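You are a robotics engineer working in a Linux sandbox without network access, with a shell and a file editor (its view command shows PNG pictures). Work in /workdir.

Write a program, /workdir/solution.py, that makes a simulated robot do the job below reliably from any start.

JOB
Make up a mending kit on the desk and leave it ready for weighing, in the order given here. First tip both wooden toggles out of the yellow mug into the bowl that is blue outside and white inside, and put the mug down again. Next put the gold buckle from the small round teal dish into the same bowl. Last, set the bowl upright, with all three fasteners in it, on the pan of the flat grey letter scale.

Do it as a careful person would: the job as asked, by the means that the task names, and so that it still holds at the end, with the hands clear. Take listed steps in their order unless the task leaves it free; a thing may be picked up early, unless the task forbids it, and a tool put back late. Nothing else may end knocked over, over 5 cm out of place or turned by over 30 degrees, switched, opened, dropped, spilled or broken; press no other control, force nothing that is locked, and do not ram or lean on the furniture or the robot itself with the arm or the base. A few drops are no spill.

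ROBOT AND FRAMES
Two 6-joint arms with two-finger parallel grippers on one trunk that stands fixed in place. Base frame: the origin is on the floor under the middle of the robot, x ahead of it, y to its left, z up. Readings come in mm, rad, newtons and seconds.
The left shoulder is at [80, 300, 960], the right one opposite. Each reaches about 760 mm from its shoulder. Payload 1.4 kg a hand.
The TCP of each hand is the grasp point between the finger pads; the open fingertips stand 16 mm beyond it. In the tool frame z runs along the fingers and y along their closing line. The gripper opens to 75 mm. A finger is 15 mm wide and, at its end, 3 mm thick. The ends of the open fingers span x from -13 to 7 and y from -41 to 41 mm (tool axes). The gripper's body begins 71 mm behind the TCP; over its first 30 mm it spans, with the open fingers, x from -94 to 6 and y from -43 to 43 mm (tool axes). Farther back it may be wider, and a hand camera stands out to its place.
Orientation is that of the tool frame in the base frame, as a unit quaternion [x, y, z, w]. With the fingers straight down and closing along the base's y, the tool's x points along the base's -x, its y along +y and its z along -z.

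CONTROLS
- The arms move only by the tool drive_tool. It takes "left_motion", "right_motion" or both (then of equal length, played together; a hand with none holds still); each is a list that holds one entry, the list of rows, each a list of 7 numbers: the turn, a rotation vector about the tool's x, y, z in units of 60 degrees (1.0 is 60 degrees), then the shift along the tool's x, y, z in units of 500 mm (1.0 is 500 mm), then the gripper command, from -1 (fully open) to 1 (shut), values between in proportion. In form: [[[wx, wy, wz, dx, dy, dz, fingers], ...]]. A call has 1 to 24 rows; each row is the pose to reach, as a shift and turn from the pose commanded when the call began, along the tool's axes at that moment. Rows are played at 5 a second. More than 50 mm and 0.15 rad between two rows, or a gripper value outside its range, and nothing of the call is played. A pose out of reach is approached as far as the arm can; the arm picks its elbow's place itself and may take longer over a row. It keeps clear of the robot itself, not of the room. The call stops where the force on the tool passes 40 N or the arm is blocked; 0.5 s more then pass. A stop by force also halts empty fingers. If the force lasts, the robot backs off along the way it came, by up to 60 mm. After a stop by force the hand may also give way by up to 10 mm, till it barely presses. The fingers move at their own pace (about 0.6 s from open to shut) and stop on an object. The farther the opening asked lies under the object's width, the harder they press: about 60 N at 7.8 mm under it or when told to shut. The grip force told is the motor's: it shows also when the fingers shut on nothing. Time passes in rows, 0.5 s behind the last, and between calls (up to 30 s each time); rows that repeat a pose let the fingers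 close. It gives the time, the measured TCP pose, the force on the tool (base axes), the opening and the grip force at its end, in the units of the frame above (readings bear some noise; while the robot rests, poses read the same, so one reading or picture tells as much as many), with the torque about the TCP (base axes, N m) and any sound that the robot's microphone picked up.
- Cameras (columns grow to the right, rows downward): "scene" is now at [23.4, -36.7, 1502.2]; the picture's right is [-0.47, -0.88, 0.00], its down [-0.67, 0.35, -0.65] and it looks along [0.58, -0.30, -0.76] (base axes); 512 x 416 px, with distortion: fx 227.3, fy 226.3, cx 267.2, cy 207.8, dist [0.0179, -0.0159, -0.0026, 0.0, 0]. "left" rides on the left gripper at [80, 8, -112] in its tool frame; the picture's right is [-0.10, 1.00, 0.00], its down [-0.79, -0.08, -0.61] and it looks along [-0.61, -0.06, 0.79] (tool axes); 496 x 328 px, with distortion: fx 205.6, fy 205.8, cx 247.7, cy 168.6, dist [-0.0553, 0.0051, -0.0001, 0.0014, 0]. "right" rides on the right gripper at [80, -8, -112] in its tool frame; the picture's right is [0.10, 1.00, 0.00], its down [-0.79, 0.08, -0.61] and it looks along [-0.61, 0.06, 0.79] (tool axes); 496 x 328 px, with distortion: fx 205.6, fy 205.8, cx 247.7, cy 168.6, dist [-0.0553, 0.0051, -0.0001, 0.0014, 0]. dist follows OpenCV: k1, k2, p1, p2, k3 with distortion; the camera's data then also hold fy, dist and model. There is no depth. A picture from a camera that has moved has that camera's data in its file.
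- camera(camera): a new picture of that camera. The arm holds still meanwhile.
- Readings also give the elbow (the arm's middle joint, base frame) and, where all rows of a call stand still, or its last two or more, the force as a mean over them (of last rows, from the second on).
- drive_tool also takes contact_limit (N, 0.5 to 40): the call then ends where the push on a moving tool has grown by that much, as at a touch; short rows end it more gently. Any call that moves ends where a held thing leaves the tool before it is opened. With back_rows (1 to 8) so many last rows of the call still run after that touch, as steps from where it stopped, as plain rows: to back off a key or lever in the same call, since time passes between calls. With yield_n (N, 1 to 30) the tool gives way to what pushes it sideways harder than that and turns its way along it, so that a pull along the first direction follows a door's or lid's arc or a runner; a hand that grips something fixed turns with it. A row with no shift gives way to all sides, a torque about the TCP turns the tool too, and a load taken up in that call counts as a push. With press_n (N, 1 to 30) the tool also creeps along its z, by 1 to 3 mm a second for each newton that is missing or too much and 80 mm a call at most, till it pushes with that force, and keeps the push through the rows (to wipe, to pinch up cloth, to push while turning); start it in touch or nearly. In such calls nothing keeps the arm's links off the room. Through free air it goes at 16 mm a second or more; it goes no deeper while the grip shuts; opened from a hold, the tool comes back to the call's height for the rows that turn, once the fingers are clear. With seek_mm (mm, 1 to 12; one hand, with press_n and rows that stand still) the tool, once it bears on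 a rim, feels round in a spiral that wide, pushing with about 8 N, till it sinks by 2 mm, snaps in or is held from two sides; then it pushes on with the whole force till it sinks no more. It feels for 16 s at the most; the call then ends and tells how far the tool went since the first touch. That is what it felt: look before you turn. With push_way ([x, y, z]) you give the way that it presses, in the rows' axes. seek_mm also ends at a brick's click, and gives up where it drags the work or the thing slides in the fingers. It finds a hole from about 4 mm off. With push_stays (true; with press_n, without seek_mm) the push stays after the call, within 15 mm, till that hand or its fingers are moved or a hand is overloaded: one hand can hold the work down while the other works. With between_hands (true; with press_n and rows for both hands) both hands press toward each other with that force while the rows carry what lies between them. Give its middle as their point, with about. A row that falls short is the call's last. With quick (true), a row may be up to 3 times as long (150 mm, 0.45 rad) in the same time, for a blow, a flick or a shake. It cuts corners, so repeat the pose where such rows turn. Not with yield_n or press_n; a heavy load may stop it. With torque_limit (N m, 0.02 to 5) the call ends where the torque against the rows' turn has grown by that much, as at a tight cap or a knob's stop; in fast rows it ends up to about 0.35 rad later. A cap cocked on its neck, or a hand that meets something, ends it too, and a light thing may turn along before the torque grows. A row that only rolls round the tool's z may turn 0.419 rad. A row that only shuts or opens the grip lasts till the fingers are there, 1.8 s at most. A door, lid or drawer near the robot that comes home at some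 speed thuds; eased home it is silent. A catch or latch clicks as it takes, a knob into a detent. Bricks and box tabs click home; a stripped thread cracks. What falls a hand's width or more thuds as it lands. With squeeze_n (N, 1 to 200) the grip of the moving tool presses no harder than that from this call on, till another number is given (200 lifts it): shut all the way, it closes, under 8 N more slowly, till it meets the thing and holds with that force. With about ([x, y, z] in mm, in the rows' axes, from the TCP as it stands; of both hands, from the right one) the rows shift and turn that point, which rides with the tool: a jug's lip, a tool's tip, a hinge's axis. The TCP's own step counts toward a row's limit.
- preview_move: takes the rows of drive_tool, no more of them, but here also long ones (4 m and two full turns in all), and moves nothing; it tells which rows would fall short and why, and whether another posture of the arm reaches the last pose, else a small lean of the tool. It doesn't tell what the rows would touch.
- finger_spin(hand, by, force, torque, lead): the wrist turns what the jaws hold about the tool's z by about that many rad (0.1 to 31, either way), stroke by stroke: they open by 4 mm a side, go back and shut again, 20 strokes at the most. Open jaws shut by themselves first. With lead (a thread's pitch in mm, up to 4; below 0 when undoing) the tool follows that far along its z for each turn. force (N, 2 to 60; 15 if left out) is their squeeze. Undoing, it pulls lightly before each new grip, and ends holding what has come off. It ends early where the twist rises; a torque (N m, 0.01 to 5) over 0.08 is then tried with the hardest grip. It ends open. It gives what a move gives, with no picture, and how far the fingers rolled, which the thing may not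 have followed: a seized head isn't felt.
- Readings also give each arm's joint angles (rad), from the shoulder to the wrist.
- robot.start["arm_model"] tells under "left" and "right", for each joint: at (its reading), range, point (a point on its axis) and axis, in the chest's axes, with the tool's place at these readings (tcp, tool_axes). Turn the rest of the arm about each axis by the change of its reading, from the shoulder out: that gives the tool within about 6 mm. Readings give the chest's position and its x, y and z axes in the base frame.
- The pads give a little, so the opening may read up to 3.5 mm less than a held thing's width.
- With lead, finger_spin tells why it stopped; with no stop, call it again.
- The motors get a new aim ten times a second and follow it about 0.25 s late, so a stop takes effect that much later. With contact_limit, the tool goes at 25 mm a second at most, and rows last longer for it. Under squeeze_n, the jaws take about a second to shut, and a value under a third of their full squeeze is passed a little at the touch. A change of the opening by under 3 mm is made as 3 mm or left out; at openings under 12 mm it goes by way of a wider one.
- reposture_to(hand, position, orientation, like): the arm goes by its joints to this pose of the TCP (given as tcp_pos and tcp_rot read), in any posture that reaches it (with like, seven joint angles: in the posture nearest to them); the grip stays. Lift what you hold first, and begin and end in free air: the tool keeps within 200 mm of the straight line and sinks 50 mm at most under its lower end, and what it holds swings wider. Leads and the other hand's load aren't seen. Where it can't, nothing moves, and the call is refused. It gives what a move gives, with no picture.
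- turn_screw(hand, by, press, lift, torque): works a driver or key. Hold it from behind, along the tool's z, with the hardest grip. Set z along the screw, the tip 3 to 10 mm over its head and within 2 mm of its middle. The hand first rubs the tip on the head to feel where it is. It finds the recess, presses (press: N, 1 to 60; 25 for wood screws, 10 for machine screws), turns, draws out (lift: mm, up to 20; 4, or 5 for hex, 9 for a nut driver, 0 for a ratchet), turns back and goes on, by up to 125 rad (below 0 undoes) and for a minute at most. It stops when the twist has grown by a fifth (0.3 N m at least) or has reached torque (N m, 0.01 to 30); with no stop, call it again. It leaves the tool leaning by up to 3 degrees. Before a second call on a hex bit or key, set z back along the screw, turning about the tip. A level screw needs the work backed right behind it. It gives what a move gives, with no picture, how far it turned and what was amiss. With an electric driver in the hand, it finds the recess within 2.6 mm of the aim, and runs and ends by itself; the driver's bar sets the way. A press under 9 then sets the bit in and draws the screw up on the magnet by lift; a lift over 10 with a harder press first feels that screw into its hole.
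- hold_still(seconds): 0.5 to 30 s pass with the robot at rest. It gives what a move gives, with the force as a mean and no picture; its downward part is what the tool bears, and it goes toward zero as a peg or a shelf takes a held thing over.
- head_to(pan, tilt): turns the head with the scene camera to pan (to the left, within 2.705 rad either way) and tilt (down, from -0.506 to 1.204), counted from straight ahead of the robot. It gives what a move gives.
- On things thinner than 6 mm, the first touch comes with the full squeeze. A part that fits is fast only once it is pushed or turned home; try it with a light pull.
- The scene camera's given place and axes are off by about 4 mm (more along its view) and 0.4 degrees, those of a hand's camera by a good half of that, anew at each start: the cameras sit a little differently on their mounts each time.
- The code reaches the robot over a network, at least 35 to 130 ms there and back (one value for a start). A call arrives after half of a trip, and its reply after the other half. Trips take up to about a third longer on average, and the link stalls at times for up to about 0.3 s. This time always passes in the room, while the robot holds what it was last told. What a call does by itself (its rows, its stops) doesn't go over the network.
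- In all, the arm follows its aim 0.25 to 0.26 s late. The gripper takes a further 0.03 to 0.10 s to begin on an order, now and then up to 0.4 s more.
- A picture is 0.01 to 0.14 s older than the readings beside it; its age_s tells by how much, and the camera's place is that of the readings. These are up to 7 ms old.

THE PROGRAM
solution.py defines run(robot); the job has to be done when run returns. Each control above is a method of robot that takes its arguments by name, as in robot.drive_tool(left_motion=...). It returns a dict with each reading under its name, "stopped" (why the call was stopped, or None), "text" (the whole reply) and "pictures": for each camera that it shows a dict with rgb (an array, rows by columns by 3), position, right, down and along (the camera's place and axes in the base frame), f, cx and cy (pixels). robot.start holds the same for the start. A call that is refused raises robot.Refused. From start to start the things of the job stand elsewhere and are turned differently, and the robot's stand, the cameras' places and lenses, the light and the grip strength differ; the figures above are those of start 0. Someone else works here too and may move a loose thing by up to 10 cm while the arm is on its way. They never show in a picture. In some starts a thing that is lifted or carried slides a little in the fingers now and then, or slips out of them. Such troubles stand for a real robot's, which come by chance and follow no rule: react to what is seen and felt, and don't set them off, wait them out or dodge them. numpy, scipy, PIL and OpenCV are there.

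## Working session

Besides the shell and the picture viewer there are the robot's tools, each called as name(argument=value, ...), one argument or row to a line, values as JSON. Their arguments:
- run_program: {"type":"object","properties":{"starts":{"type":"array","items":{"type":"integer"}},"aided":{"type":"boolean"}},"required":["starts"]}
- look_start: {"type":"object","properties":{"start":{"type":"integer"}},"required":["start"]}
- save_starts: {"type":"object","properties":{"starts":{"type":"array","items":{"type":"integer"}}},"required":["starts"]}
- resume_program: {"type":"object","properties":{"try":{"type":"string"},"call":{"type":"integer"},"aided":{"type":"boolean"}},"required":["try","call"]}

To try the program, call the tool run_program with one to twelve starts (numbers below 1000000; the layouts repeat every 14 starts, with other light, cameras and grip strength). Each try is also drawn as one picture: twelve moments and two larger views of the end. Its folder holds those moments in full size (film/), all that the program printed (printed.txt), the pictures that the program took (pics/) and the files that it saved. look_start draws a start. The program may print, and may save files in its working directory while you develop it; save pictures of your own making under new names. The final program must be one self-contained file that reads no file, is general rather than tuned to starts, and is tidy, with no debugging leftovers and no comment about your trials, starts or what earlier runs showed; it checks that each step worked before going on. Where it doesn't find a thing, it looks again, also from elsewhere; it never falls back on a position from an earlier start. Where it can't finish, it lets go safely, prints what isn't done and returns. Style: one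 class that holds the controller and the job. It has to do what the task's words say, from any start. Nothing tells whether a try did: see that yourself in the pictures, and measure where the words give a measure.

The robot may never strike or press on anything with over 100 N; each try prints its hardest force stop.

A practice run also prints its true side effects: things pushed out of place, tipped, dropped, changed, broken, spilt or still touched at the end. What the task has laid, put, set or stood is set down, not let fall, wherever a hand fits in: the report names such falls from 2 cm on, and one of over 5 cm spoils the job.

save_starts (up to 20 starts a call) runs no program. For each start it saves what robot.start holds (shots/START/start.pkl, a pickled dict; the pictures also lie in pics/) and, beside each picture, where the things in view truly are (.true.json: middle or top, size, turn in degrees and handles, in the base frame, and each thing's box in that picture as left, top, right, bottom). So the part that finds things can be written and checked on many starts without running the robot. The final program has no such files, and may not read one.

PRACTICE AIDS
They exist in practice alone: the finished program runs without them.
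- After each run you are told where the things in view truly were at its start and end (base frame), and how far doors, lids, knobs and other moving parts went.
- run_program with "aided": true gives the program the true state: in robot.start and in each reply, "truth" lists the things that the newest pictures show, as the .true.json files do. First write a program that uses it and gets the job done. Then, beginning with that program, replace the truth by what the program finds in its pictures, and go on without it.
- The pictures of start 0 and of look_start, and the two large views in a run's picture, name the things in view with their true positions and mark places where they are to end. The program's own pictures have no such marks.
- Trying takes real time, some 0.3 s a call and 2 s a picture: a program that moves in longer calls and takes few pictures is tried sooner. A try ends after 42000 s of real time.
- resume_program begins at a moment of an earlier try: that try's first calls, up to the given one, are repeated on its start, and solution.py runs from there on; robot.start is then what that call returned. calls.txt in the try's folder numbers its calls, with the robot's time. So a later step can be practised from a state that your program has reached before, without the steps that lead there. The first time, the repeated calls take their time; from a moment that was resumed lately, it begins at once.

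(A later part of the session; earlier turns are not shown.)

```bash
cd /workdir && cat src/a_head.py src/b_motion.py
```

```text
"""Make up a mending kit: toggles and buckle into the bowl, the bowl onto the scale.

Lengths are in mm and angles in rad. Poses are 4 x 4 matrices in the base frame. The frame of
a thing has its origin under the thing's middle and z upward; the mug's x points to its handle.
"""
import contextlib
import re

import cv2
import numpy as np
from scipy.spatial.transform import Rotation

rad = np.radians
HANDS = ('left', 'right')

# The arms. Joints are counted as on the right arm, the wrist's swing from its middle.
ARM_BASE = {'left': np.array([60., 300., 960.]), 'right': np.array([60., -300., 960.])}
JOINT_AXES = (2, 1, 1, 1, 0, 2)
LINKS = np.array([[20., 0, 0], [0, 0, 264], [-60, 0, 245], [0, 0, 74], [0, 0, 0],
                  [43.9, 0, 166.2]])
JOINT_LOW = np.array([-2.5, -1.535, 0.42, -1.535, -1.535, -2.059])
JOINT_HIGH = np.array([2.5, 2.059, 3.054, 1.535, 1.535, 2.059])
STIFFNESS = np.array([80e3, 80e3, 80e3, 10e3, 10e3, 10e3])      # N mm per rad
FRICTION_PLAY = rad([0.18, 0.5, 0.4, 0.45, 0.25, 0.3])
OFFSET_SPREAD = rad([1.3, 1.1, 1.3, 2.5, 2.2, 3.5])             # of true against read angles
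ROW_LIMITS = (48., 0.145)                                       # shift and turn of one row
FULL_OPENING, WORK_OPENING, SHUT = 75., 46., 1.5
FINGER_TIP = 16.
HAND_CAMERA = np.array([80., 0., -112.])
HAND_BALLS = np.array([(x, y, -86, 16) for x in (-9, -44, -79) for y in (-38, 0, 38)]
                      + [(-44, 0, -125, 36), (-44, 0, -166, 42), (80, 0, -112, 26),
                         (40, 0, -108, 14)], float)              # x, y, z, radius in tool axes
FINGER_BALLS = np.array([(-3., 4, 9, 7), (-3, 6, -15, 9), (-27, 6, -17, 9), (-3, 10, -45, 10),
                         (-52, 10, -41, 10), (-82, 10, -58, 10)])       # y counted from the pad
PLATE_FRONT, PLATE_TOP = 165., 835.                             # the plate that bears the arms
BASE_RADIUS, BASE_TOP = 60., 1010.

# The things.
DESK = 760.
LITTER = 20.                                        # room for small things that lie about
RIMS = {'mug': (37.8, 95.), 'bowl': (74., 68.), 'dish': (54., 22.)}     # radius, height
WALLS = {'mug': np.array([(36.3, 1), (38, 14), (39, 35), (39.3, 94)]),
         'bowl': np.array([(33, 0), (37, 7), (49.6, 18), (57.3, 26), (64.3, 36), (70, 48),
                           (75, 67.5)])}
INNER_COLOURS = {'mug': 'plain', 'bowl': 'plain', 'dish': 'teal'}
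OUTER_COLOURS = {'mug': 'yellow', 'bowl': 'navy'}
MUG_RADIUS, MUG_HEIGHT = 39., 95.
YAWS = rad(np.arange(0, 360, 2))                    # the ways that the mug's handle may point
HANDLE = np.array([(40., 70), (52, 80), (63, 74), (71, 55), (66, 35), (54, 20), (40, 14)])
BOWL_FLOOR, DISH_FLOOR, DISH_FLOOR_RADIUS = 7., 4., 39.
BUCKLE_SIZE = (32., 24.)
PINCH_ROOM = 8.                                     # between the buckle and each open finger
TOGGLE_AREA, BUCKLE_AREA = 260., 300.               # as they show from above, in square mm
SCALE_SIZE, SCALE_HEIGHT, PAN_SHIFT = (220., 170.), 18., 18.
WEIGHTS = {'mug': (3.2, 45.), 'bowl': (3., 30.), 'buckle': (0., 2.)}    # N, height of its centre
LIFT = 25.                                          # of a thing, to try the hold
TILTS = rad(np.linspace(60, 132, 19))               # of the mug, on its way over the bowl
LAYING = ((108, 0, 104), (64, 0, 102), (20, 8, 62), (0, 12, 22))    # out, ahead, up from the bowl
WIDEST_GRIPS = {'mug': 30., 'bowl': 20., 'buckle': 42.}
IMPOSSIBLE = 100.                                   # the cost of a plan that cannot be followed

# Where the estimate keeps the error of each camera and the place of each round thing.
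SLOTS = {'scene': np.arange(0, 6), 'left': np.arange(6, 12), 'right': np.arange(12, 18),
         'mug': np.arange(18, 20), 'bowl': np.arange(20, 22), 'dish': np.arange(22, 24)}


def turn(axis, angle):
    """Poses that turn about the x, y or z axis (0, 1, 2), one for each angle."""
    angle = np.asarray(angle, float)
    result = np.tile(np.eye(4), angle.shape + (1, 1))
    i, j = (axis + 1) % 3, (axis + 2) % 3
    result[..., i, i] = result[..., j, j] = np.cos(angle)
    result[..., j, i] = np.sin(angle)
    result[..., i, j] = -np.sin(angle)
    return result


def shift(x, y, z):
    """Poses that shift by x, y and z."""
    offset = np.stack(np.broadcast_arrays(x, y, z), -1)
    result = np.tile(np.eye(4), offset.shape[:-1] + (1, 1))
    result[..., :3, 3] = offset
    return result


def pose_from(rotation, position):
    result = shift(*position)
    result[:3, :3] = rotation.as_matrix()
    return result


def nudged(error):
    """The pose of a small shift and turn, given as six numbers."""
    return pose_from(Rotation.from_rotvec(error[3:]), error[:3])


def rotation_vector(pose):
    return Rotation.from_matrix(pose[:3, :3]).as_rotvec()


def straight_line(start, goal, longest, widest):
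    """Poses that lead from a start to a goal, in steps of a longest shift and a widest turn."""
    change = np.linalg.solve(start, goal)
    whole = np.r_[change[:3, 3], rotation_vector(change)]
    count = int(max(np.linalg.norm(whole[:3]) / longest, np.linalg.norm(whole[3:]) / widest)) + 1
    return [start @ nudged(whole * (i + 1) / count) for i in range(count)]


def fingers_down(bearing, lean):
    """The tool pointing down, leaning forward along a bearing, its camera behind it."""
    return turn(2, bearing) @ turn(1, np.pi - np.asarray(lean))


def way_in(tools):
    """For each grasp, the pose from which the tool goes into it, and the grasp itself."""
    return np.stack([shift(0, 0, 15) @ tools @ shift(0, 0, -50), tools], -3)


def way_down(tools, height):
    return np.stack([shift(0, 0, height) @ tools, tools], -3)


def cheapest(costs, choices):
    best = np.argmin(costs)
    return costs[best], choices[best]


def other_than(hand):
    return HANDS[hand == 'left']


def carried(pose, points):
    """Points given in a pose's frame, in the base frame."""
    return points @ np.swapaxes(pose[..., :3, :3], -1, -2) + pose[..., None, :3, 3]


def ring(radius, height, count=24):
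    angle = np.linspace(0, 2 * np.pi, count, endpoint=False)
    return np.stack([radius * np.cos(angle), radius * np.sin(angle), np.full(count, height)], 1)


def combinations(*choices):
    return [grid.ravel() for grid in np.meshgrid(*choices, indexing='ij')]


def bearing_of(vector):
    return np.arctan2(vector[..., 1], vector[..., 0])


def elevation(vector):
    return np.arctan2(vector[2], np.hypot(*vector[:2]))


def wrapped(angle):
    return (angle + np.pi) % (2 * np.pi) - np.pi


def ramp(value, zero, one):
    return np.clip((value - zero) / (one - zero), 0, 1)


def corner_distance(beside, above):
    """Distance from a solid, given how far points lie beside it and above it."""
    return (np.hypot(np.maximum(beside, 0), np.maximum(above, 0))
            + np.minimum(np.maximum(beside, above), 0))


def arm_frames(hand, joints):
    """The frames of the six joints and of the tool."""
    frames, frame = [], shift(*ARM_BASE[hand])
    for i, axis in enumerate(JOINT_AXES):
        frames.append(frame @ turn(axis, joints[..., i]))
        frame = frames[-1] @ shift(*LINKS[i])
    return frames + [frame]


def tool_at(hand, joints):
    return arm_frames(hand, joints)[-1]


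def joints_for(hand, tool):
    """Joint angles for tool poses; beyond its reach the elbow comes out under its limit."""
    x_axis, y_axis, z_axis = (tool[..., :3, i] for i in range(3))
    wrist = tool[..., :3, 3] - tool[..., :3, :3] @ LINKS[5] - ARM_BASE[hand]
    base = np.arctan2(wrist[..., 1], wrist[..., 0])
    cos, sin = np.cos(base), np.sin(base)
    swing = np.arcsin(np.clip(z_axis[..., 0] * sin - z_axis[..., 1] * cos, -1, 1))
    pitch = np.arctan2(z_axis[..., 0] * cos + z_axis[..., 1] * sin, z_axis[..., 2])
    out = np.hypot(wrist[..., 0], wrist[..., 1]) - LINKS[0, 0] - LINKS[3, 2] * np.sin(pitch)
    up = wrist[..., 2] - LINKS[3, 2] * np.cos(pitch)
    upper, fore = np.linalg.norm(LINKS[1:3], axis=1)
    bend = np.arccos(np.clip((out ** 2 + up ** 2 - upper ** 2 - fore ** 2) / (2 * upper * fore),
                             -1, 1))
    shoulder = np.arctan2(out, up) - np.arctan2(fore * np.sin(bend), upper + fore * np.cos(bend))
    elbow = bend - np.arctan2(LINKS[2, 0], LINKS[2, 2])
    swing_axis = np.stack([np.cos(pitch) * cos, np.cos(pitch) * sin, -np.sin(pitch)], -1)
    roll = np.arctan2(-(swing_axis * y_axis).sum(-1), (swing_axis * x_axis).sum(-1))
    return np.stack([base, shoulder, elbow, wrapped(pitch - shoulder - elbow), swing, roll], -1)


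def twist(hand, tools):
    """How far the wrist is swung and rolled at the end of each row of tool poses."""
    return np.linalg.norm(joints_for(hand, tools[:, -1])[:, 4:], axis=1)


def outline(name):
    """Points on the outside of a thing, in its own frame."""
    if name == 'mug':
        rings = [ring(MUG_RADIUS, z, 16) for z in np.linspace(0, MUG_HEIGHT, 4)]
        return np.vstack(rings + [np.insert(HANDLE[1:-1] + (5, 0), 1, 0, axis=1)])
    if name == 'bowl':
        return np.vstack([ring(radius, z, 20) for radius, z in WALLS[name]])
    return ring(np.hypot(*BUCKLE_SIZE) / 2, 0, 8)


def wall_line(name, eye):
    """A closed line round the part of a vessel's outer wall that shows from a point."""
    radii, heights = WALLS[name].T
    run, end = (np.arange(18) + 0.5) / 9 - 1, np.ones(18)
    z = np.interp(np.r_[-end, run, end, -run], (-1, 1), heights[[0, -1]])
    radius, flare = (np.interp(z, heights, part) for part in (radii, np.gradient(radii, heights)))
    half = np.arccos(np.clip((radius + flare * (eye[2] - z)) / np.hypot(*eye[:2]), -0.9, 0.9))
    angle = bearing_of(eye) + half * np.r_[run, end, -run, -end]
    return np.stack([radius * np.cos(angle), radius * np.sin(angle), z], 1)


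def lines_of(name, eye):
    """The closed lines that a round thing shows from a point in its frame, by their colours."""
    radius, height = RIMS[name]
    slope, lines = elevation(eye - (0, 0, height)), {}
    if slope > rad(7 if name == 'bowl' else 11):
        lines[INNER_COLOURS[name]] = ring(radius, height, 72)
    if name in WALLS and slope < rad(55 if name == 'mug' else 14) and np.linalg.norm(eye) < 450:
        lines[OUTER_COLOURS[name]] = wall_line(name, eye)
    return lines


def bowl_grasp(side, lean):
    """The tool with its pads flat on the bowl's wall, leaning along it to one side (1 or -1)."""
    return (shift(69.5, -7 * side, 52) @ turn(1, rad(15) - 0.09 * lean)
            @ fingers_down(side * np.pi / 2, lean))


def tipping_poses(bowl, bearing, lip, rise):
    """The mug tilting toward a bearing over the bowl. Its lip, at an angle from the handle, sinks
    with its wall just above the bowl's rim, and may rise toward the end to give the hand room."""
    height = (bowl[2, 3] + RIMS['bowl'][1] + np.maximum(16 + 50 / np.tan(TILTS), -8)
              + np.maximum(rise - 90 * (TILTS[-1] - TILTS), 0))
    return (shift(bowl[0, 3], bowl[1, 3], height) @ turn(2, bearing) @ shift(-25, 0, 0)
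            @ turn(1, TILTS) @ shift(-MUG_RADIUS, 0, -MUG_HEIGHT) @ turn(2, -lip))


def project(view, camera, points):
    """Pixels of points in a picture taken from a camera pose; far off where there are none."""
    local = (np.asarray(points, float) - camera[:3, 3]) @ camera[:3, :3]
    depth = np.maximum(local[..., 2], 1.)
    x, y = local[..., 0] / depth, local[..., 1] / depth
    k1, k2, p1, p2, k3 = view.get('dist', np.zeros(5))
    r2 = np.minimum(x * x + y * y, 3.)
    gain = 1 + r2 * (k1 + r2 * (k2 + r2 * k3))
    x, y = (x * gain + 2 * p1 * x * y + p2 * (r2 + 2 * x * x) * (r2 < 3),
            y * gain + 2 * p2 * x * y + p1 * (r2 + 2 * y * y) * (r2 < 3))
    pixels = np.stack([view['cx'] + view['f'] * x, view['cy'] + view.get('fy', view['f']) * y], -1)
    return np.clip(pixels, -5000, 5000)


def sample(image, pixels):
    """An image's values at a two-dimensional array of pixels; zero outside of it."""
    return cv2.remap(image, pixels.astype(np.float32), None, cv2.INTER_LINEAR)


def paint(image, pixels, value):
    """Fill the convex hull of some pixels."""
    hull = cv2.convexHull(np.round(pixels * 16).astype(np.int32))
    cv2.fillConvexPoly(image, hull, value, shift=4)


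def colour_layers(rgb):
    """How much each pixel belongs to each colour, with the cast judged from the wood in view."""
    smooth = cv2.GaussianBlur(rgb.astype(np.float32), (0, 0), 0.7)
    red, blue = (np.log((smooth[..., i] + 6) / (smooth[..., 1] + 6)) for i in (0, 2))
    wood = (red > 0.25) & (red < 0.75) & (blue < -0.3) & (blue > -0.9)
    if wood.mean() > 0.05:
        red -= np.clip(np.median(red[wood]) - 0.43, -0.1, 0.1)
        blue -= np.clip(np.median(blue[wood]) + 0.54, -0.12, 0.12)
    return {
        'smooth': smooth,
        'light': np.log(smooth[..., 1] + 6),
        'red': red,
        'blue': blue,
        'plain': (ramp(red, 0.28, 0.17) * ramp(red, -0.22, -0.12)
                  * ramp(blue, -0.62, -0.42) * ramp(blue, 0.2, 0.08)),
        'yellow': (ramp(-blue - 1.3 * red, 0.15, 0.4) * ramp(red, -0.05, 0.05)
                   * ramp(blue, -0.45, -0.6)),
        'teal': ramp(red, -0.08, -0.22) * ramp(blue, -0.45, -0.3) * ramp(blue, 0.3, 0.15),
        'navy': ramp(blue, -0.25, 0.1),
        'wood': ramp(red, 0.17, 0.28) * ramp(-blue - 1.3 * red, 0.5, 0.25),
        'gold': np.clip(-blue - np.maximum(1.3 * red, -0.7 * red), -0.5, 1.),
    }


def stencil(half, step, angle=0.):
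    """Coordinates of a square grid, along and across a direction."""
    count = int(np.ceil(half / step))
    x, y = np.mgrid[-count:count + 1, -count:count + 1] * float(step)
    return x * np.cos(angle) + y * np.sin(angle), y * np.cos(angle) - x * np.sin(angle)


def beyond(size, along, across):
    """How far points lie outside of a rectangle round the origin."""
    return np.maximum(np.abs(along) - size[0] / 2, np.abs(across) - size[1] / 2)


def share(layer, free, shape, doubt=0.12):
    """At each place, the mean of a layer under a shape; lower where little of that is seen."""
    kernel = (shape / shape.sum()).astype(np.float32)
    total, seen = (cv2.filter2D(image, -1, kernel, borderType=cv2.BORDER_CONSTANT)
                   for image in (layer * free, free))
    return total / (seen + doubt) * (1 + doubt)


def peak(score):
    return np.unravel_index(np.argmax(score), score.shape)


class MendingKit:
    """The controller and the job. A step that goes wrong raises RuntimeError and is redone."""

    def __init__(self, robot):
        self.robot = robot
        self.reading = robot.start
        spread = np.concatenate([[4, 4, 6], [0.007] * 3, OFFSET_SPREAD, OFFSET_SPREAD, [1e3] * 6])
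        self.estimate = np.zeros(len(spread))
        self.covariance = np.diag(spread ** 2)
        self.things = {}                # poses of the things as last seen or set down
        self.held = dict.fromkeys(HANDS)        # name of a held thing and its pose in the tool
        self.buckle_in_dish = shift(0, 0, DISH_FLOOR)       # None while it lies elsewhere
        self.handle_signs = np.zeros(len(YAWS))     # what speaks for each of YAWS
        self.sent = {hand: self.read_tool(hand) for hand in HANDS}
        self.aim = {hand: self.read_joints(hand) for hand in HANDS}
        self.home = dict(self.aim)
        self.opening = {hand: min(self.width(hand), FULL_OPENING) for hand in HANDS}
        self.play = {hand: np.zeros(6) for hand in HANDS}
        self.trim = {hand: np.zeros(6) for hand in HANDS}
        self.looked_from = dict(self.aim)
        self.at_work = set()            # hands that have left their first place
        self.mishaps = dict.fromkeys(HANDS, 0)      # how often a hand has failed in this step

    # ------------------------------------------------------------------ readings and motion

    def read_tool(self, hand):
        return pose_from(Rotation.from_quat(self.reading[hand + '_tcp_rot']),
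                         self.reading[hand + '_tcp_pos'])

    def read_joints(self, hand):
        return joints_for(hand, self.read_tool(hand))

    def width(self, hand):
        return self.reading[hand + '_gripper_width']

    def offsets(self, hand):
        return self.estimate[SLOTS[hand]]

    def joints(self, hand):
        """The true joint angles, as far as the pictures have told them."""
        return self.read_joints(hand) + self.offsets(hand)

    def tool(self, hand):
        return tool_at(hand, self.joints(hand))

    def sag(self, hand, joints, load):
        """How far the joints give way under a held thing."""
        if load is None:
            return np.zeros_like(joints)
        weight, height = WEIGHTS[load[0]]
        *frames, tool = arm_frames(hand, joints)
        centre = (tool @ load[1] @ shift(0, 0, height))[..., :3, 3]
        torques = [(np.cross(centre - frame[..., :3, 3], (0, 0, -weight))
                    * frame[..., :3, axis]).sum(-1) for frame, axis in zip(frames, JOINT_AXES)]
        return np.stack(torques, -1) / STIFFNESS

    def drive(self, hand, poses):
        fingers = 1 - 2 * self.opening[hand] / FULL_OPENING
        rows = [[*map(float, rotation_vector(step) / rad(60)), *map(float, step[:3, 3] / 500),
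                 float(fingers)] for step in np.linalg.solve(self.sent[hand], poses)]
        self.reading = self.robot.drive_tool(**{hand + '_motion': [rows]})
        self.sent[hand] = poses[-1]

    def send(self, hand, commands):
        """Play commanded joint angles as rows, one each and more where they lie far apart.
        From a row that falls short, the arm goes back to the row before."""
        poses, low = [self.sent[hand]], JOINT_LOW - (0, 0, 0.08, 0, 0, 0)
        for goal in tool_at(hand, np.clip(commands, low, JOINT_HIGH)):
            poses += straight_line(poses[-1], goal, *ROW_LIMITS)
        for batch in np.array_split(np.array(poses[1:]), (len(poses) + 18) // 20):
            way = [self.sent[hand], *batch]
            self.drive(hand, batch)
            short = re.search(r'out of reach.*?row (\d+).*', self.reading['text'])
            trouble = self.reading['stopped'] or short and short[0]
            if trouble:
                self.take_up_stop(hand)
                if not self.reading['stopped']:
                    back = straight_line(self.sent[hand], way[int(short[1]) - 1], *ROW_LIMITS)
                    self.drive(hand, np.array(back[:3]))
                    self.take_up_stop(hand)
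                raise RuntimeError(f'the {hand} arm stopped: {trouble}')

    def take_up_stop(self, hand):
        """Go on from where the arm has come to rest. A stop makes that the commanded pose; at
        the end of its reach, the arm still hangs under the command by its load."""
        load = None if self.reading['stopped'] else self.held[hand]
        self.aim[hand] = self.read_joints(hand)
        self.play[hand], self.trim[hand] = np.zeros(6), np.zeros(6)
        self.sent[hand] = tool_at(hand, self.aim[hand] - self.sag(hand, self.aim[hand], load))

    def anchor(self, hand):
        """Command the present pose outright, so that further rows count from a known one."""
        pose = self.sent[hand]
        with contextlib.suppress(self.robot.Refused):
            self.reading = self.robot.reposture_to(
                hand=hand, position=pose[:3, 3].tolist(),
                orientation=Rotation.from_matrix(pose[:3, :3]).as_quat().tolist(),
                like=list(map(float, self.reading[hand + '_joint angles'])))

    def follow(self, hand, path, pause=1):
        """Go through true joint angles, commanding ahead of the friction and the load."""
        path = np.vstack([path] + [path[-1]] * pause)
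        sags = self.sag(hand, path, self.held[hand])
        commands = []
        for joints, sag in zip(path - self.offsets(hand), sags):
            change = joints - self.aim[hand]
            self.play[hand] = np.clip(self.play[hand] + change / 2, -FRICTION_PLAY, FRICTION_PLAY)
            self.trim[hand] = self.trim[hand] * np.exp(-np.abs(change) / 0.3)
            self.aim[hand] = joints
            commands.append(joints - sag + self.play[hand] + self.trim[hand])
        self.send(hand, np.array(commands))

    def aimed_tool(self, hand):
        return tool_at(hand, self.aim[hand] + self.offsets(hand))

    def slide(self, hand, *goals, step=15., pause=1):
        """Move the tool along straight lines, by so many mm a row."""
        poses = [self.aimed_tool(hand)]
        for goal in goals:
            poses += straight_line(poses[-1], goal, step, step / 300)
        self.follow(hand, joints_for(hand, np.array(poses[1:])), pause)

    def lag(self, hand):
        """Where the tool is, counted from where it is aimed."""
        return (self.tool(hand) - self.aimed_tool(hand))[:3, 3]

    def settle(self, hand, tolerance=2.5):
        """Work off what is left between the aim and the readings: first the play that friction
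        gives a joint, then, once the joint is free to follow, the rest."""
        for _ in range(4):
            if np.linalg.norm(self.lag(hand)) < tolerance:
                return
            left_over = self.aim[hand] - self.read_joints(hand)
            play = np.clip(self.play[hand] + 4 * left_over, -FRICTION_PLAY, FRICTION_PLAY)
            following = np.abs(play - self.play[hand]) < 0.4 * FRICTION_PLAY
            self.trim[hand] = np.clip(self.trim[hand] + 0.8 * left_over * following, -0.04, 0.04)
            self.play[hand] = play
            self.follow(hand, [self.aim[hand] + self.offsets(hand)])

    def touch_down(self, hand):
        """Go down till the fingertips bear on something, as the tool's lag tells."""
        for _ in range(5):
            missing = 11 - self.lag(hand)[2]
            if missing < 2:
                return
            self.slide(hand, shift(0, 0, -min(missing, 9)) @ self.aimed_tool(hand), step=4)
        raise RuntimeError(f'the {hand} hand feels nothing under its fingers')

    def fingers(self, hand, opening, pause=3):
        """Open or shut the gripper where it is."""
        self.opening[hand] = opening
        self.send(hand, np.tile(joints_for(hand, self.sent[hand]), (pause, 1)))
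```

```bash
cd /workdir && cat src/d_plan.py
```

```text
    # ------------------------------------------------------------------ room to move

    def margin(self, hand, joints, load):
        """How far true joint angles, and the commands for them, stay within the limits."""
        read = joints - self.offsets(hand)
        both = np.stack([read, read - self.sag(hand, read, load)])
        room = np.minimum(both - JOINT_LOW, JOINT_HIGH - both) * (1, 1, 0.4, 1, 1, 1)
        return room.min(axis=(0, -1))

    def distance(self, points, names):
        """How far points are from the robot's body and from the things named."""
        gaps = [corner_distance(points[..., 0] - PLATE_FRONT, points[..., 2] - PLATE_TOP)]
        gaps += [corner_distance(np.linalg.norm(points[..., :2] - base[:2], axis=-1) - BASE_RADIUS,
                                 points[..., 2] - BASE_TOP) for base in ARM_BASE.values()]
        if 'desk' in names:
            gaps.append(points[..., 2] - DESK - 5)
        for name in names & self.things.keys():
            x, y, z = np.moveaxis(carried(np.linalg.inv(self.things[name]), points), -1, 0)
            if name == 'scale':
                gaps.append(corner_distance(beyond(SCALE_SIZE, x, y), z))
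            if name == 'mug':
                gaps.append(corner_distance(np.maximum(np.abs(x - 56) - 20, np.abs(y) - 8), z - 84))
            if name in RIMS:
                gaps.append(corner_distance(np.hypot(x, y) - RIMS[name][0] - 1, z - RIMS[name][1]))
        return np.min(gaps, axis=0)

    def clearance(self, hand, joints, load, touching=()):
        """The least gap round an arm and its load. The things named may be touched by the
        load, and by fingers that hold no vessel."""
        *frames, tool = arm_frames(hand, joints)
        elbow, wrist = frames[2][..., None, :3, 3], frames[3][..., None, :3, 3]
        opening = 20 if load else WORK_OPENING if touching else FULL_OPENING
        finger = FINGER_BALLS + (0, opening / 2, 0, 0)
        balls, ends = HAND_BALLS, np.vstack([finger, finger * (1, -1, 1, 1)])
        names = {'desk', 'scale', *RIMS}
        if load:
            names.discard(load[0])
            if load[0] in WALLS:
                balls, ends = np.vstack([balls, ends]), ends[:0]
            ends = np.vstack([ends, np.insert(carried(load[1], outline(load[0])), 3, 0, axis=1)])
        body = np.concatenate([carried(tool, balls[:, :3]), wrist, (elbow + wrist) / 2], -2)
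        radii, sizes, ends = np.r_[balls[:, 3], 42, 45], ends[:, 3], carried(tool, ends[:, :3])
        *frames, tool = arm_frames(other_than(hand), self.resting(other_than(hand)))
        others = np.vstack([carried(tool, np.array([(0, 0, -20), (-44, 0, -110), HAND_CAMERA])),
                            frames[3][:3, 3], frames[2][:3, 3]])
        apart = np.linalg.norm(body[..., None, :] - others, axis=-1) - (65, 90, 45, 70, 80)
        return np.min([(self.distance(body, names) - radii).min(-1),
                       (body[..., 2] - DESK - LITTER - radii).min(-1),
                       (self.distance(ends, names - set(touching)) - sizes).min(-1),
                       (apart.min(-1) - radii).min(-1)], axis=0)

    def strain(self, hand, tools, load=None, touching=()):
        """A cost for each row of tool poses: nought with room to spare, or up to IMPOSSIBLE."""
        joints = joints_for(hand, tools)
        margin = self.margin(hand, joints, load).min(1)
        gap = np.zeros_like(margin)
        gap[margin > 0] = self.clearance(hand, joints[margin > 0], load, touching).min(1)
        return 3 * ramp(margin, rad(9), 0) ** 2 + 3 * ramp(gap, 25, 0) ** 2 + IMPOSSIBLE * (gap < 2)

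    def route(self, hand, goal, land=True):
        """True joint angles from here to a tool pose, lifted just over what lies between."""
        load, start = self.held[hand], self.aimed_tool(hand)
        ends = joints_for(hand, np.array([start, goal]))
        count = int(max(np.linalg.norm(goal[:3, 3] - start[:3, 3]) / (18 if load else 28),
                        np.abs(ends[1] - ends[0]).max() / 0.09)) + 2
        tools = tool_at(hand, np.linspace(*ends, count))
        tools[:, 2, 3] = np.linspace(start[2, 3], goal[2, 3], count)
        if load and load[0] == 'bowl':
            level = Rotation.from_rotvec(np.cross((tools @ load[1])[:, :3, 2], (0, 0, 1)))
            tools[1:-1, :3, :3] = (level.as_matrix() @ tools[:, :3, :3])[1:-1]
        lifts = np.arange(0, 141, 5.)
        joints = np.clip(joints_for(hand, shift(0, 0, lifts[:, None]) @ tools),
                         JOINT_LOW + self.offsets(hand), JOINT_HIGH + self.offsets(hand))
        needed = np.minimum(self.clearance(hand, joints, load), 18).argmax(0)
        apart = np.abs(np.arange(count) - np.arange(count)[:, None])
        levels = (needed - 4 * np.maximum(apart - 1, 0)).max(1)
        return np.vstack([joints[levels[0]:0:-3, 0][::-1], joints[levels, np.arange(count)],
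                          *([joints[levels[-1]:0:-3, -1], ends[1]] if land else [])])

    # ------------------------------------------------------------------ plans
    # A plan is a cost and a row of tool poses: the first in free air, the last at the work.

    def plan_view(self, hand, point, slope, side):
        """The camera looks down on a point at some slope, from some angle beside the arm."""
        aside, lean, steep, reach = combinations(
            rad(np.arange(-60, 61, 15)), rad(np.arange(0, 51, 10)), rad(np.arange(30, 71, 8)),
            (170., 210., 260., 320.))
        tools = (shift(*point) @ turn(2, bearing_of(point - ARM_BASE[hand]) + aside)
                 @ turn(1, steep) @ shift(-reach, 0, 0) @ turn(1, -steep)
                 @ fingers_down(0, lean) @ shift(*-HAND_CAMERA))[:, None]
        return cheapest(self.strain(hand, tools) + ((rad(68) - steep - lean) / rad(12)) ** 2
                        + ((steep - slope) / rad(15)) ** 2 + ((aside - side) / rad(35)) ** 2
                        + ((reach - 200) / 100) ** 2, tools)

    def plan_mug(self, hand):
        """A grasp by the handle, or else by the rim, from which the mug can be tipped out."""
        spot, side, lean = combinations(rad(np.arange(60, 301, 15)), (-1, 1), rad([45, 54]))
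        grasps = np.vstack([shift(66, 0, 61) @ fingers_down(np.pi, rad([46, 52])),
                            turn(2, spot) @ shift(37.5, 0, 80) @ fingers_down(side * np.pi / 2, lean)])
        tools = way_in(self.things['mug'] @ grasps)
        cost = self.strain(hand, tools, None, ['mug']) + 0.3 * twist(hand, tools)
        cost[2:] += 3
        total = np.full(len(cost), IMPOSSIBLE)
        for i in np.argsort(cost)[:12]:
            if cost[i] < total.min():
                total[i] = cost[i] + self.plan_tipping(hand, grasps[i])[0]
        return cheapest(total, tools)

    def plan_leaning(self, hand):
        """The lifted mug is turned toward tipping where it is, low over the desk."""
        first = self.plan_tipping(hand, self.grasp(hand))[1][0]
        tools = tool_at(hand, np.linspace(self.joints(hand), joints_for(hand, first), 20))
        middles = tools @ self.held[hand][1] @ shift(0, 0, 60)
        upright = middles[:, 2, 2]
        tools = (shift(*(middles[0] - middles)[:, :3, 3].T) @ shift(0, 0, 55 * (1 - upright))
                 @ tools)[:, None]
        return cheapest(self.strain(hand, tools, self.held[hand])
                        + 20 * np.abs(upright - np.cos(rad(38))), tools)

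    def plan_tipping(self, hand, grasp):
        """Tipping the mug over the bowl, toward whichever bearing the wrist allows."""
        bearing, lip, rise = combinations(rad(np.arange(0, 360, 10)), rad(np.arange(-30, 31, 15)),
                                          np.arange(0, 69, 17.))
        lip = wrapped(lip + bearing_of(grasp[:, 2]))
        ways = np.array([bearing, lip, rise])[..., None]
        tools = tipping_poses(self.things['bowl'], *ways) @ grasp
        load = 'mug', np.linalg.inv(grasp)
        joints = joints_for(hand, tools[:, ::3])
        standing = joints_for(hand, self.things['mug'] @ grasp)
        halfway = tool_at(hand, (joints[:, 0] + standing) / 2) @ load[1]
        way = np.linalg.norm((tools[:, 0] @ load[1] - self.things['mug'])[:, :2, 3], axis=1)
        return cheapest(self.strain(hand, tools[:, ::3], load, ['bowl']) + rise / 25 + way / 140
                        + 0.3 * np.linalg.norm(joints[:, 0] - standing, axis=1)
                        + 0.3 * (np.diff(joints, axis=1) ** 2).sum((1, 2))
                        + IMPOSSIBLE * (halfway[:, 2, 2] < np.cos(TILTS[0]))
                        + IMPOSSIBLE * (np.abs(lip) < rad(60)), tools)

    def plan_buckle(self, hand):
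        """A pinch of the buckle, best by its long sides, the fingertips on what it lies on.
        The farther the hand leans back here, the more upright it can carry the buckle."""
        quarter, lean, x, y = combinations(np.arange(4), rad(np.arange(-20, 36, 5)), (0, -4, 4),
                                           (0, -3, 3))
        tips = self.things['buckle'] @ turn(2, quarter * np.pi / 2) @ shift(x, y, 0)
        tools = way_in(tips @ shift(0, 0, 5 * np.abs(np.sin(lean))) @ fingers_down(0, lean)
                       @ shift(3 - 5 * ramp(lean, 0, rad(20)), 0, -FINGER_TIP))
        cost = (0.3 * twist(hand, tools) + 0.4 * (quarter % 2) + 6 * (lean + rad(20))
                + np.hypot(x, y) / 10 + self.plan_laying(hand)[0])
        under = ['desk', 'scale']
        if self.buckle_in_dish is not None:
            under.append('dish')
            along, across = np.abs(np.linalg.solve(tips, self.things['dish'][None])[:, :2, 3]).T
            half = np.where(quarter % 2, *BUCKLE_SIZE) / 2 + PINCH_ROOM + 3
            cost += np.maximum(np.hypot(along + 10, across + half) + 4 - DISH_FLOOR_RADIUS, 0) / 2
        return cheapest(cost + self.strain(hand, tools, None, under), tools)

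    def plan_upending(self, hand):
        """The pinched buckle is turned on end, low and near its place, so that its weight
        pulls it along the fingertips and not off them."""
        here, bowl = self.held_pose(hand)[:3, 3], self.things['bowl'][:3, 3]
        aside, lean, rise, part = combinations(rad(np.arange(-90, 91, 15)), rad([35, 45, 55, 65]),
                                               (20., 35., 50., 70.), (0, 0.15, 0.3))
        spots = here + (bowl - here) * (1, 1, 0) * part[:, None]
        tools = (shift(0, 0, rise) @ shift(*spots.T)
                 @ fingers_down(bearing_of(spots - ARM_BASE[hand]) + aside, lean)
                 @ shift(0, 0, -FINGER_TIP))[:, None]
        effort = np.abs(joints_for(hand, tools[:, 0]) - self.joints(hand)).max(1)
        return cheapest(self.strain(hand, tools, self.held[hand]) + effort + 4 * np.cos(lean)
                        + rise / 50 + part + 0.2 * twist(hand, tools), tools)

    def plan_laying(self, hand):
        """From beside the bowl, the buckle goes over the rim on end and down to the floor."""
        bowl = self.things['bowl'][:3, 3]
        aside, side, first, less, last = (choice[:, None] for choice in combinations(
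            rad(np.arange(-90, 91, 15)), rad(np.arange(-60, 61, 20)), rad([42, 52, 62, 70]),
            rad([10, 18]), rad([28, 38])))
        out, ahead, heights = np.array(LAYING).T
        side_bearing = bearing_of(self.things['buckle'][:3, 3] - bowl) + side
        leans = np.hstack([first, first - less / 3, first - less, last])
        tools = (shift(out * np.cos(side_bearing), out * np.sin(side_bearing), heights)
                 @ shift(*bowl) @ turn(2, bearing_of(bowl - ARM_BASE[hand]) + aside)
                 @ shift(ahead, 0, 0) @ fingers_down(0, leans) @ shift(0, 0, -FINGER_TIP))
        liking = 2 * np.cos(leans).sum(1) + (0.3 * aside ** 2 + side ** 2)[:, 0]
        return cheapest(self.strain(hand, tools, None, ['bowl', 'desk']) + liking, tools)

    def plan_bowl(self, hand):
        """A grasp of the bowl's wall from which the bowl can be stood on the pan."""
        plans = []
        for side, lean in zip(*combinations((-1, 1), rad([0, 15, 30, 45, 53]))):
            grasp = bowl_grasp(side, lean)
            tools = way_in(self.things['bowl'] @ turn(2, rad(np.arange(0, 360, 7.5))) @ grasp)
            cost, tools = cheapest(self.strain(hand, tools, None, ['bowl'])
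                                   + 0.3 * twist(hand, tools) + 2 * lean ** 2, tools)
            plans.append((cost + self.plan_weighing(hand, grasp, tools[-1])[0], tools))
        return cheapest(*zip(*plans))

    def plan_weighing(self, hand, grasp, start):
        """The bowl comes down on the pan's middle, or a little nearer if that is beyond reach."""
        pan = self.pan()
        yaw, short = combinations(rad(np.arange(0, 360, 7.5)), np.arange(0, 31, 6.))
        tools = way_down(shift(*pan) @ turn(2, bearing_of(ARM_BASE[hand] - pan)) @ shift(short, 0, 0)
                         @ turn(2, yaw) @ grasp, 22)
        effort = np.linalg.norm(joints_for(hand, tools[:, 0]) - joints_for(hand, start), axis=1)
        return cheapest(self.strain(hand, tools, ('bowl', np.linalg.inv(grasp)), ['scale', 'desk'])
                        + 0.5 * effort + (short / 13) ** 2, tools)

    def plan_return(self, hand):
        """A held thing goes back to where it stood; a little beside that, or not quite level,
        if room is lacking."""
        name, in_tool = self.held[hand]
        x, y, cant = combinations(*[np.arange(-30, 31, 10.)] * 2, rad(np.arange(-20, 21, 5)))
        tools = shift(x, y, 0) @ self.things[name] @ np.linalg.inv(in_tool) @ turn(1, cant)
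        lowest = carried(tools @ in_tool, outline(name))[..., 2].min(1)
        tools = way_down(shift(0, 0, self.things[name][2, 3] - lowest) @ tools, 25)
        under = ['desk', 'scale'] + ['dish'] * (name == 'buckle')
        cost = self.strain(hand, tools, self.held[hand], under)
        return cheapest(np.minimum(cost, 10) + np.hypot(x, y) / 12 + (cant / rad(10)) ** 2, tools)

    def pan(self):
        return (self.things['scale'] @ shift(PAN_SHIFT, 0, 0))[:3, 3]
```

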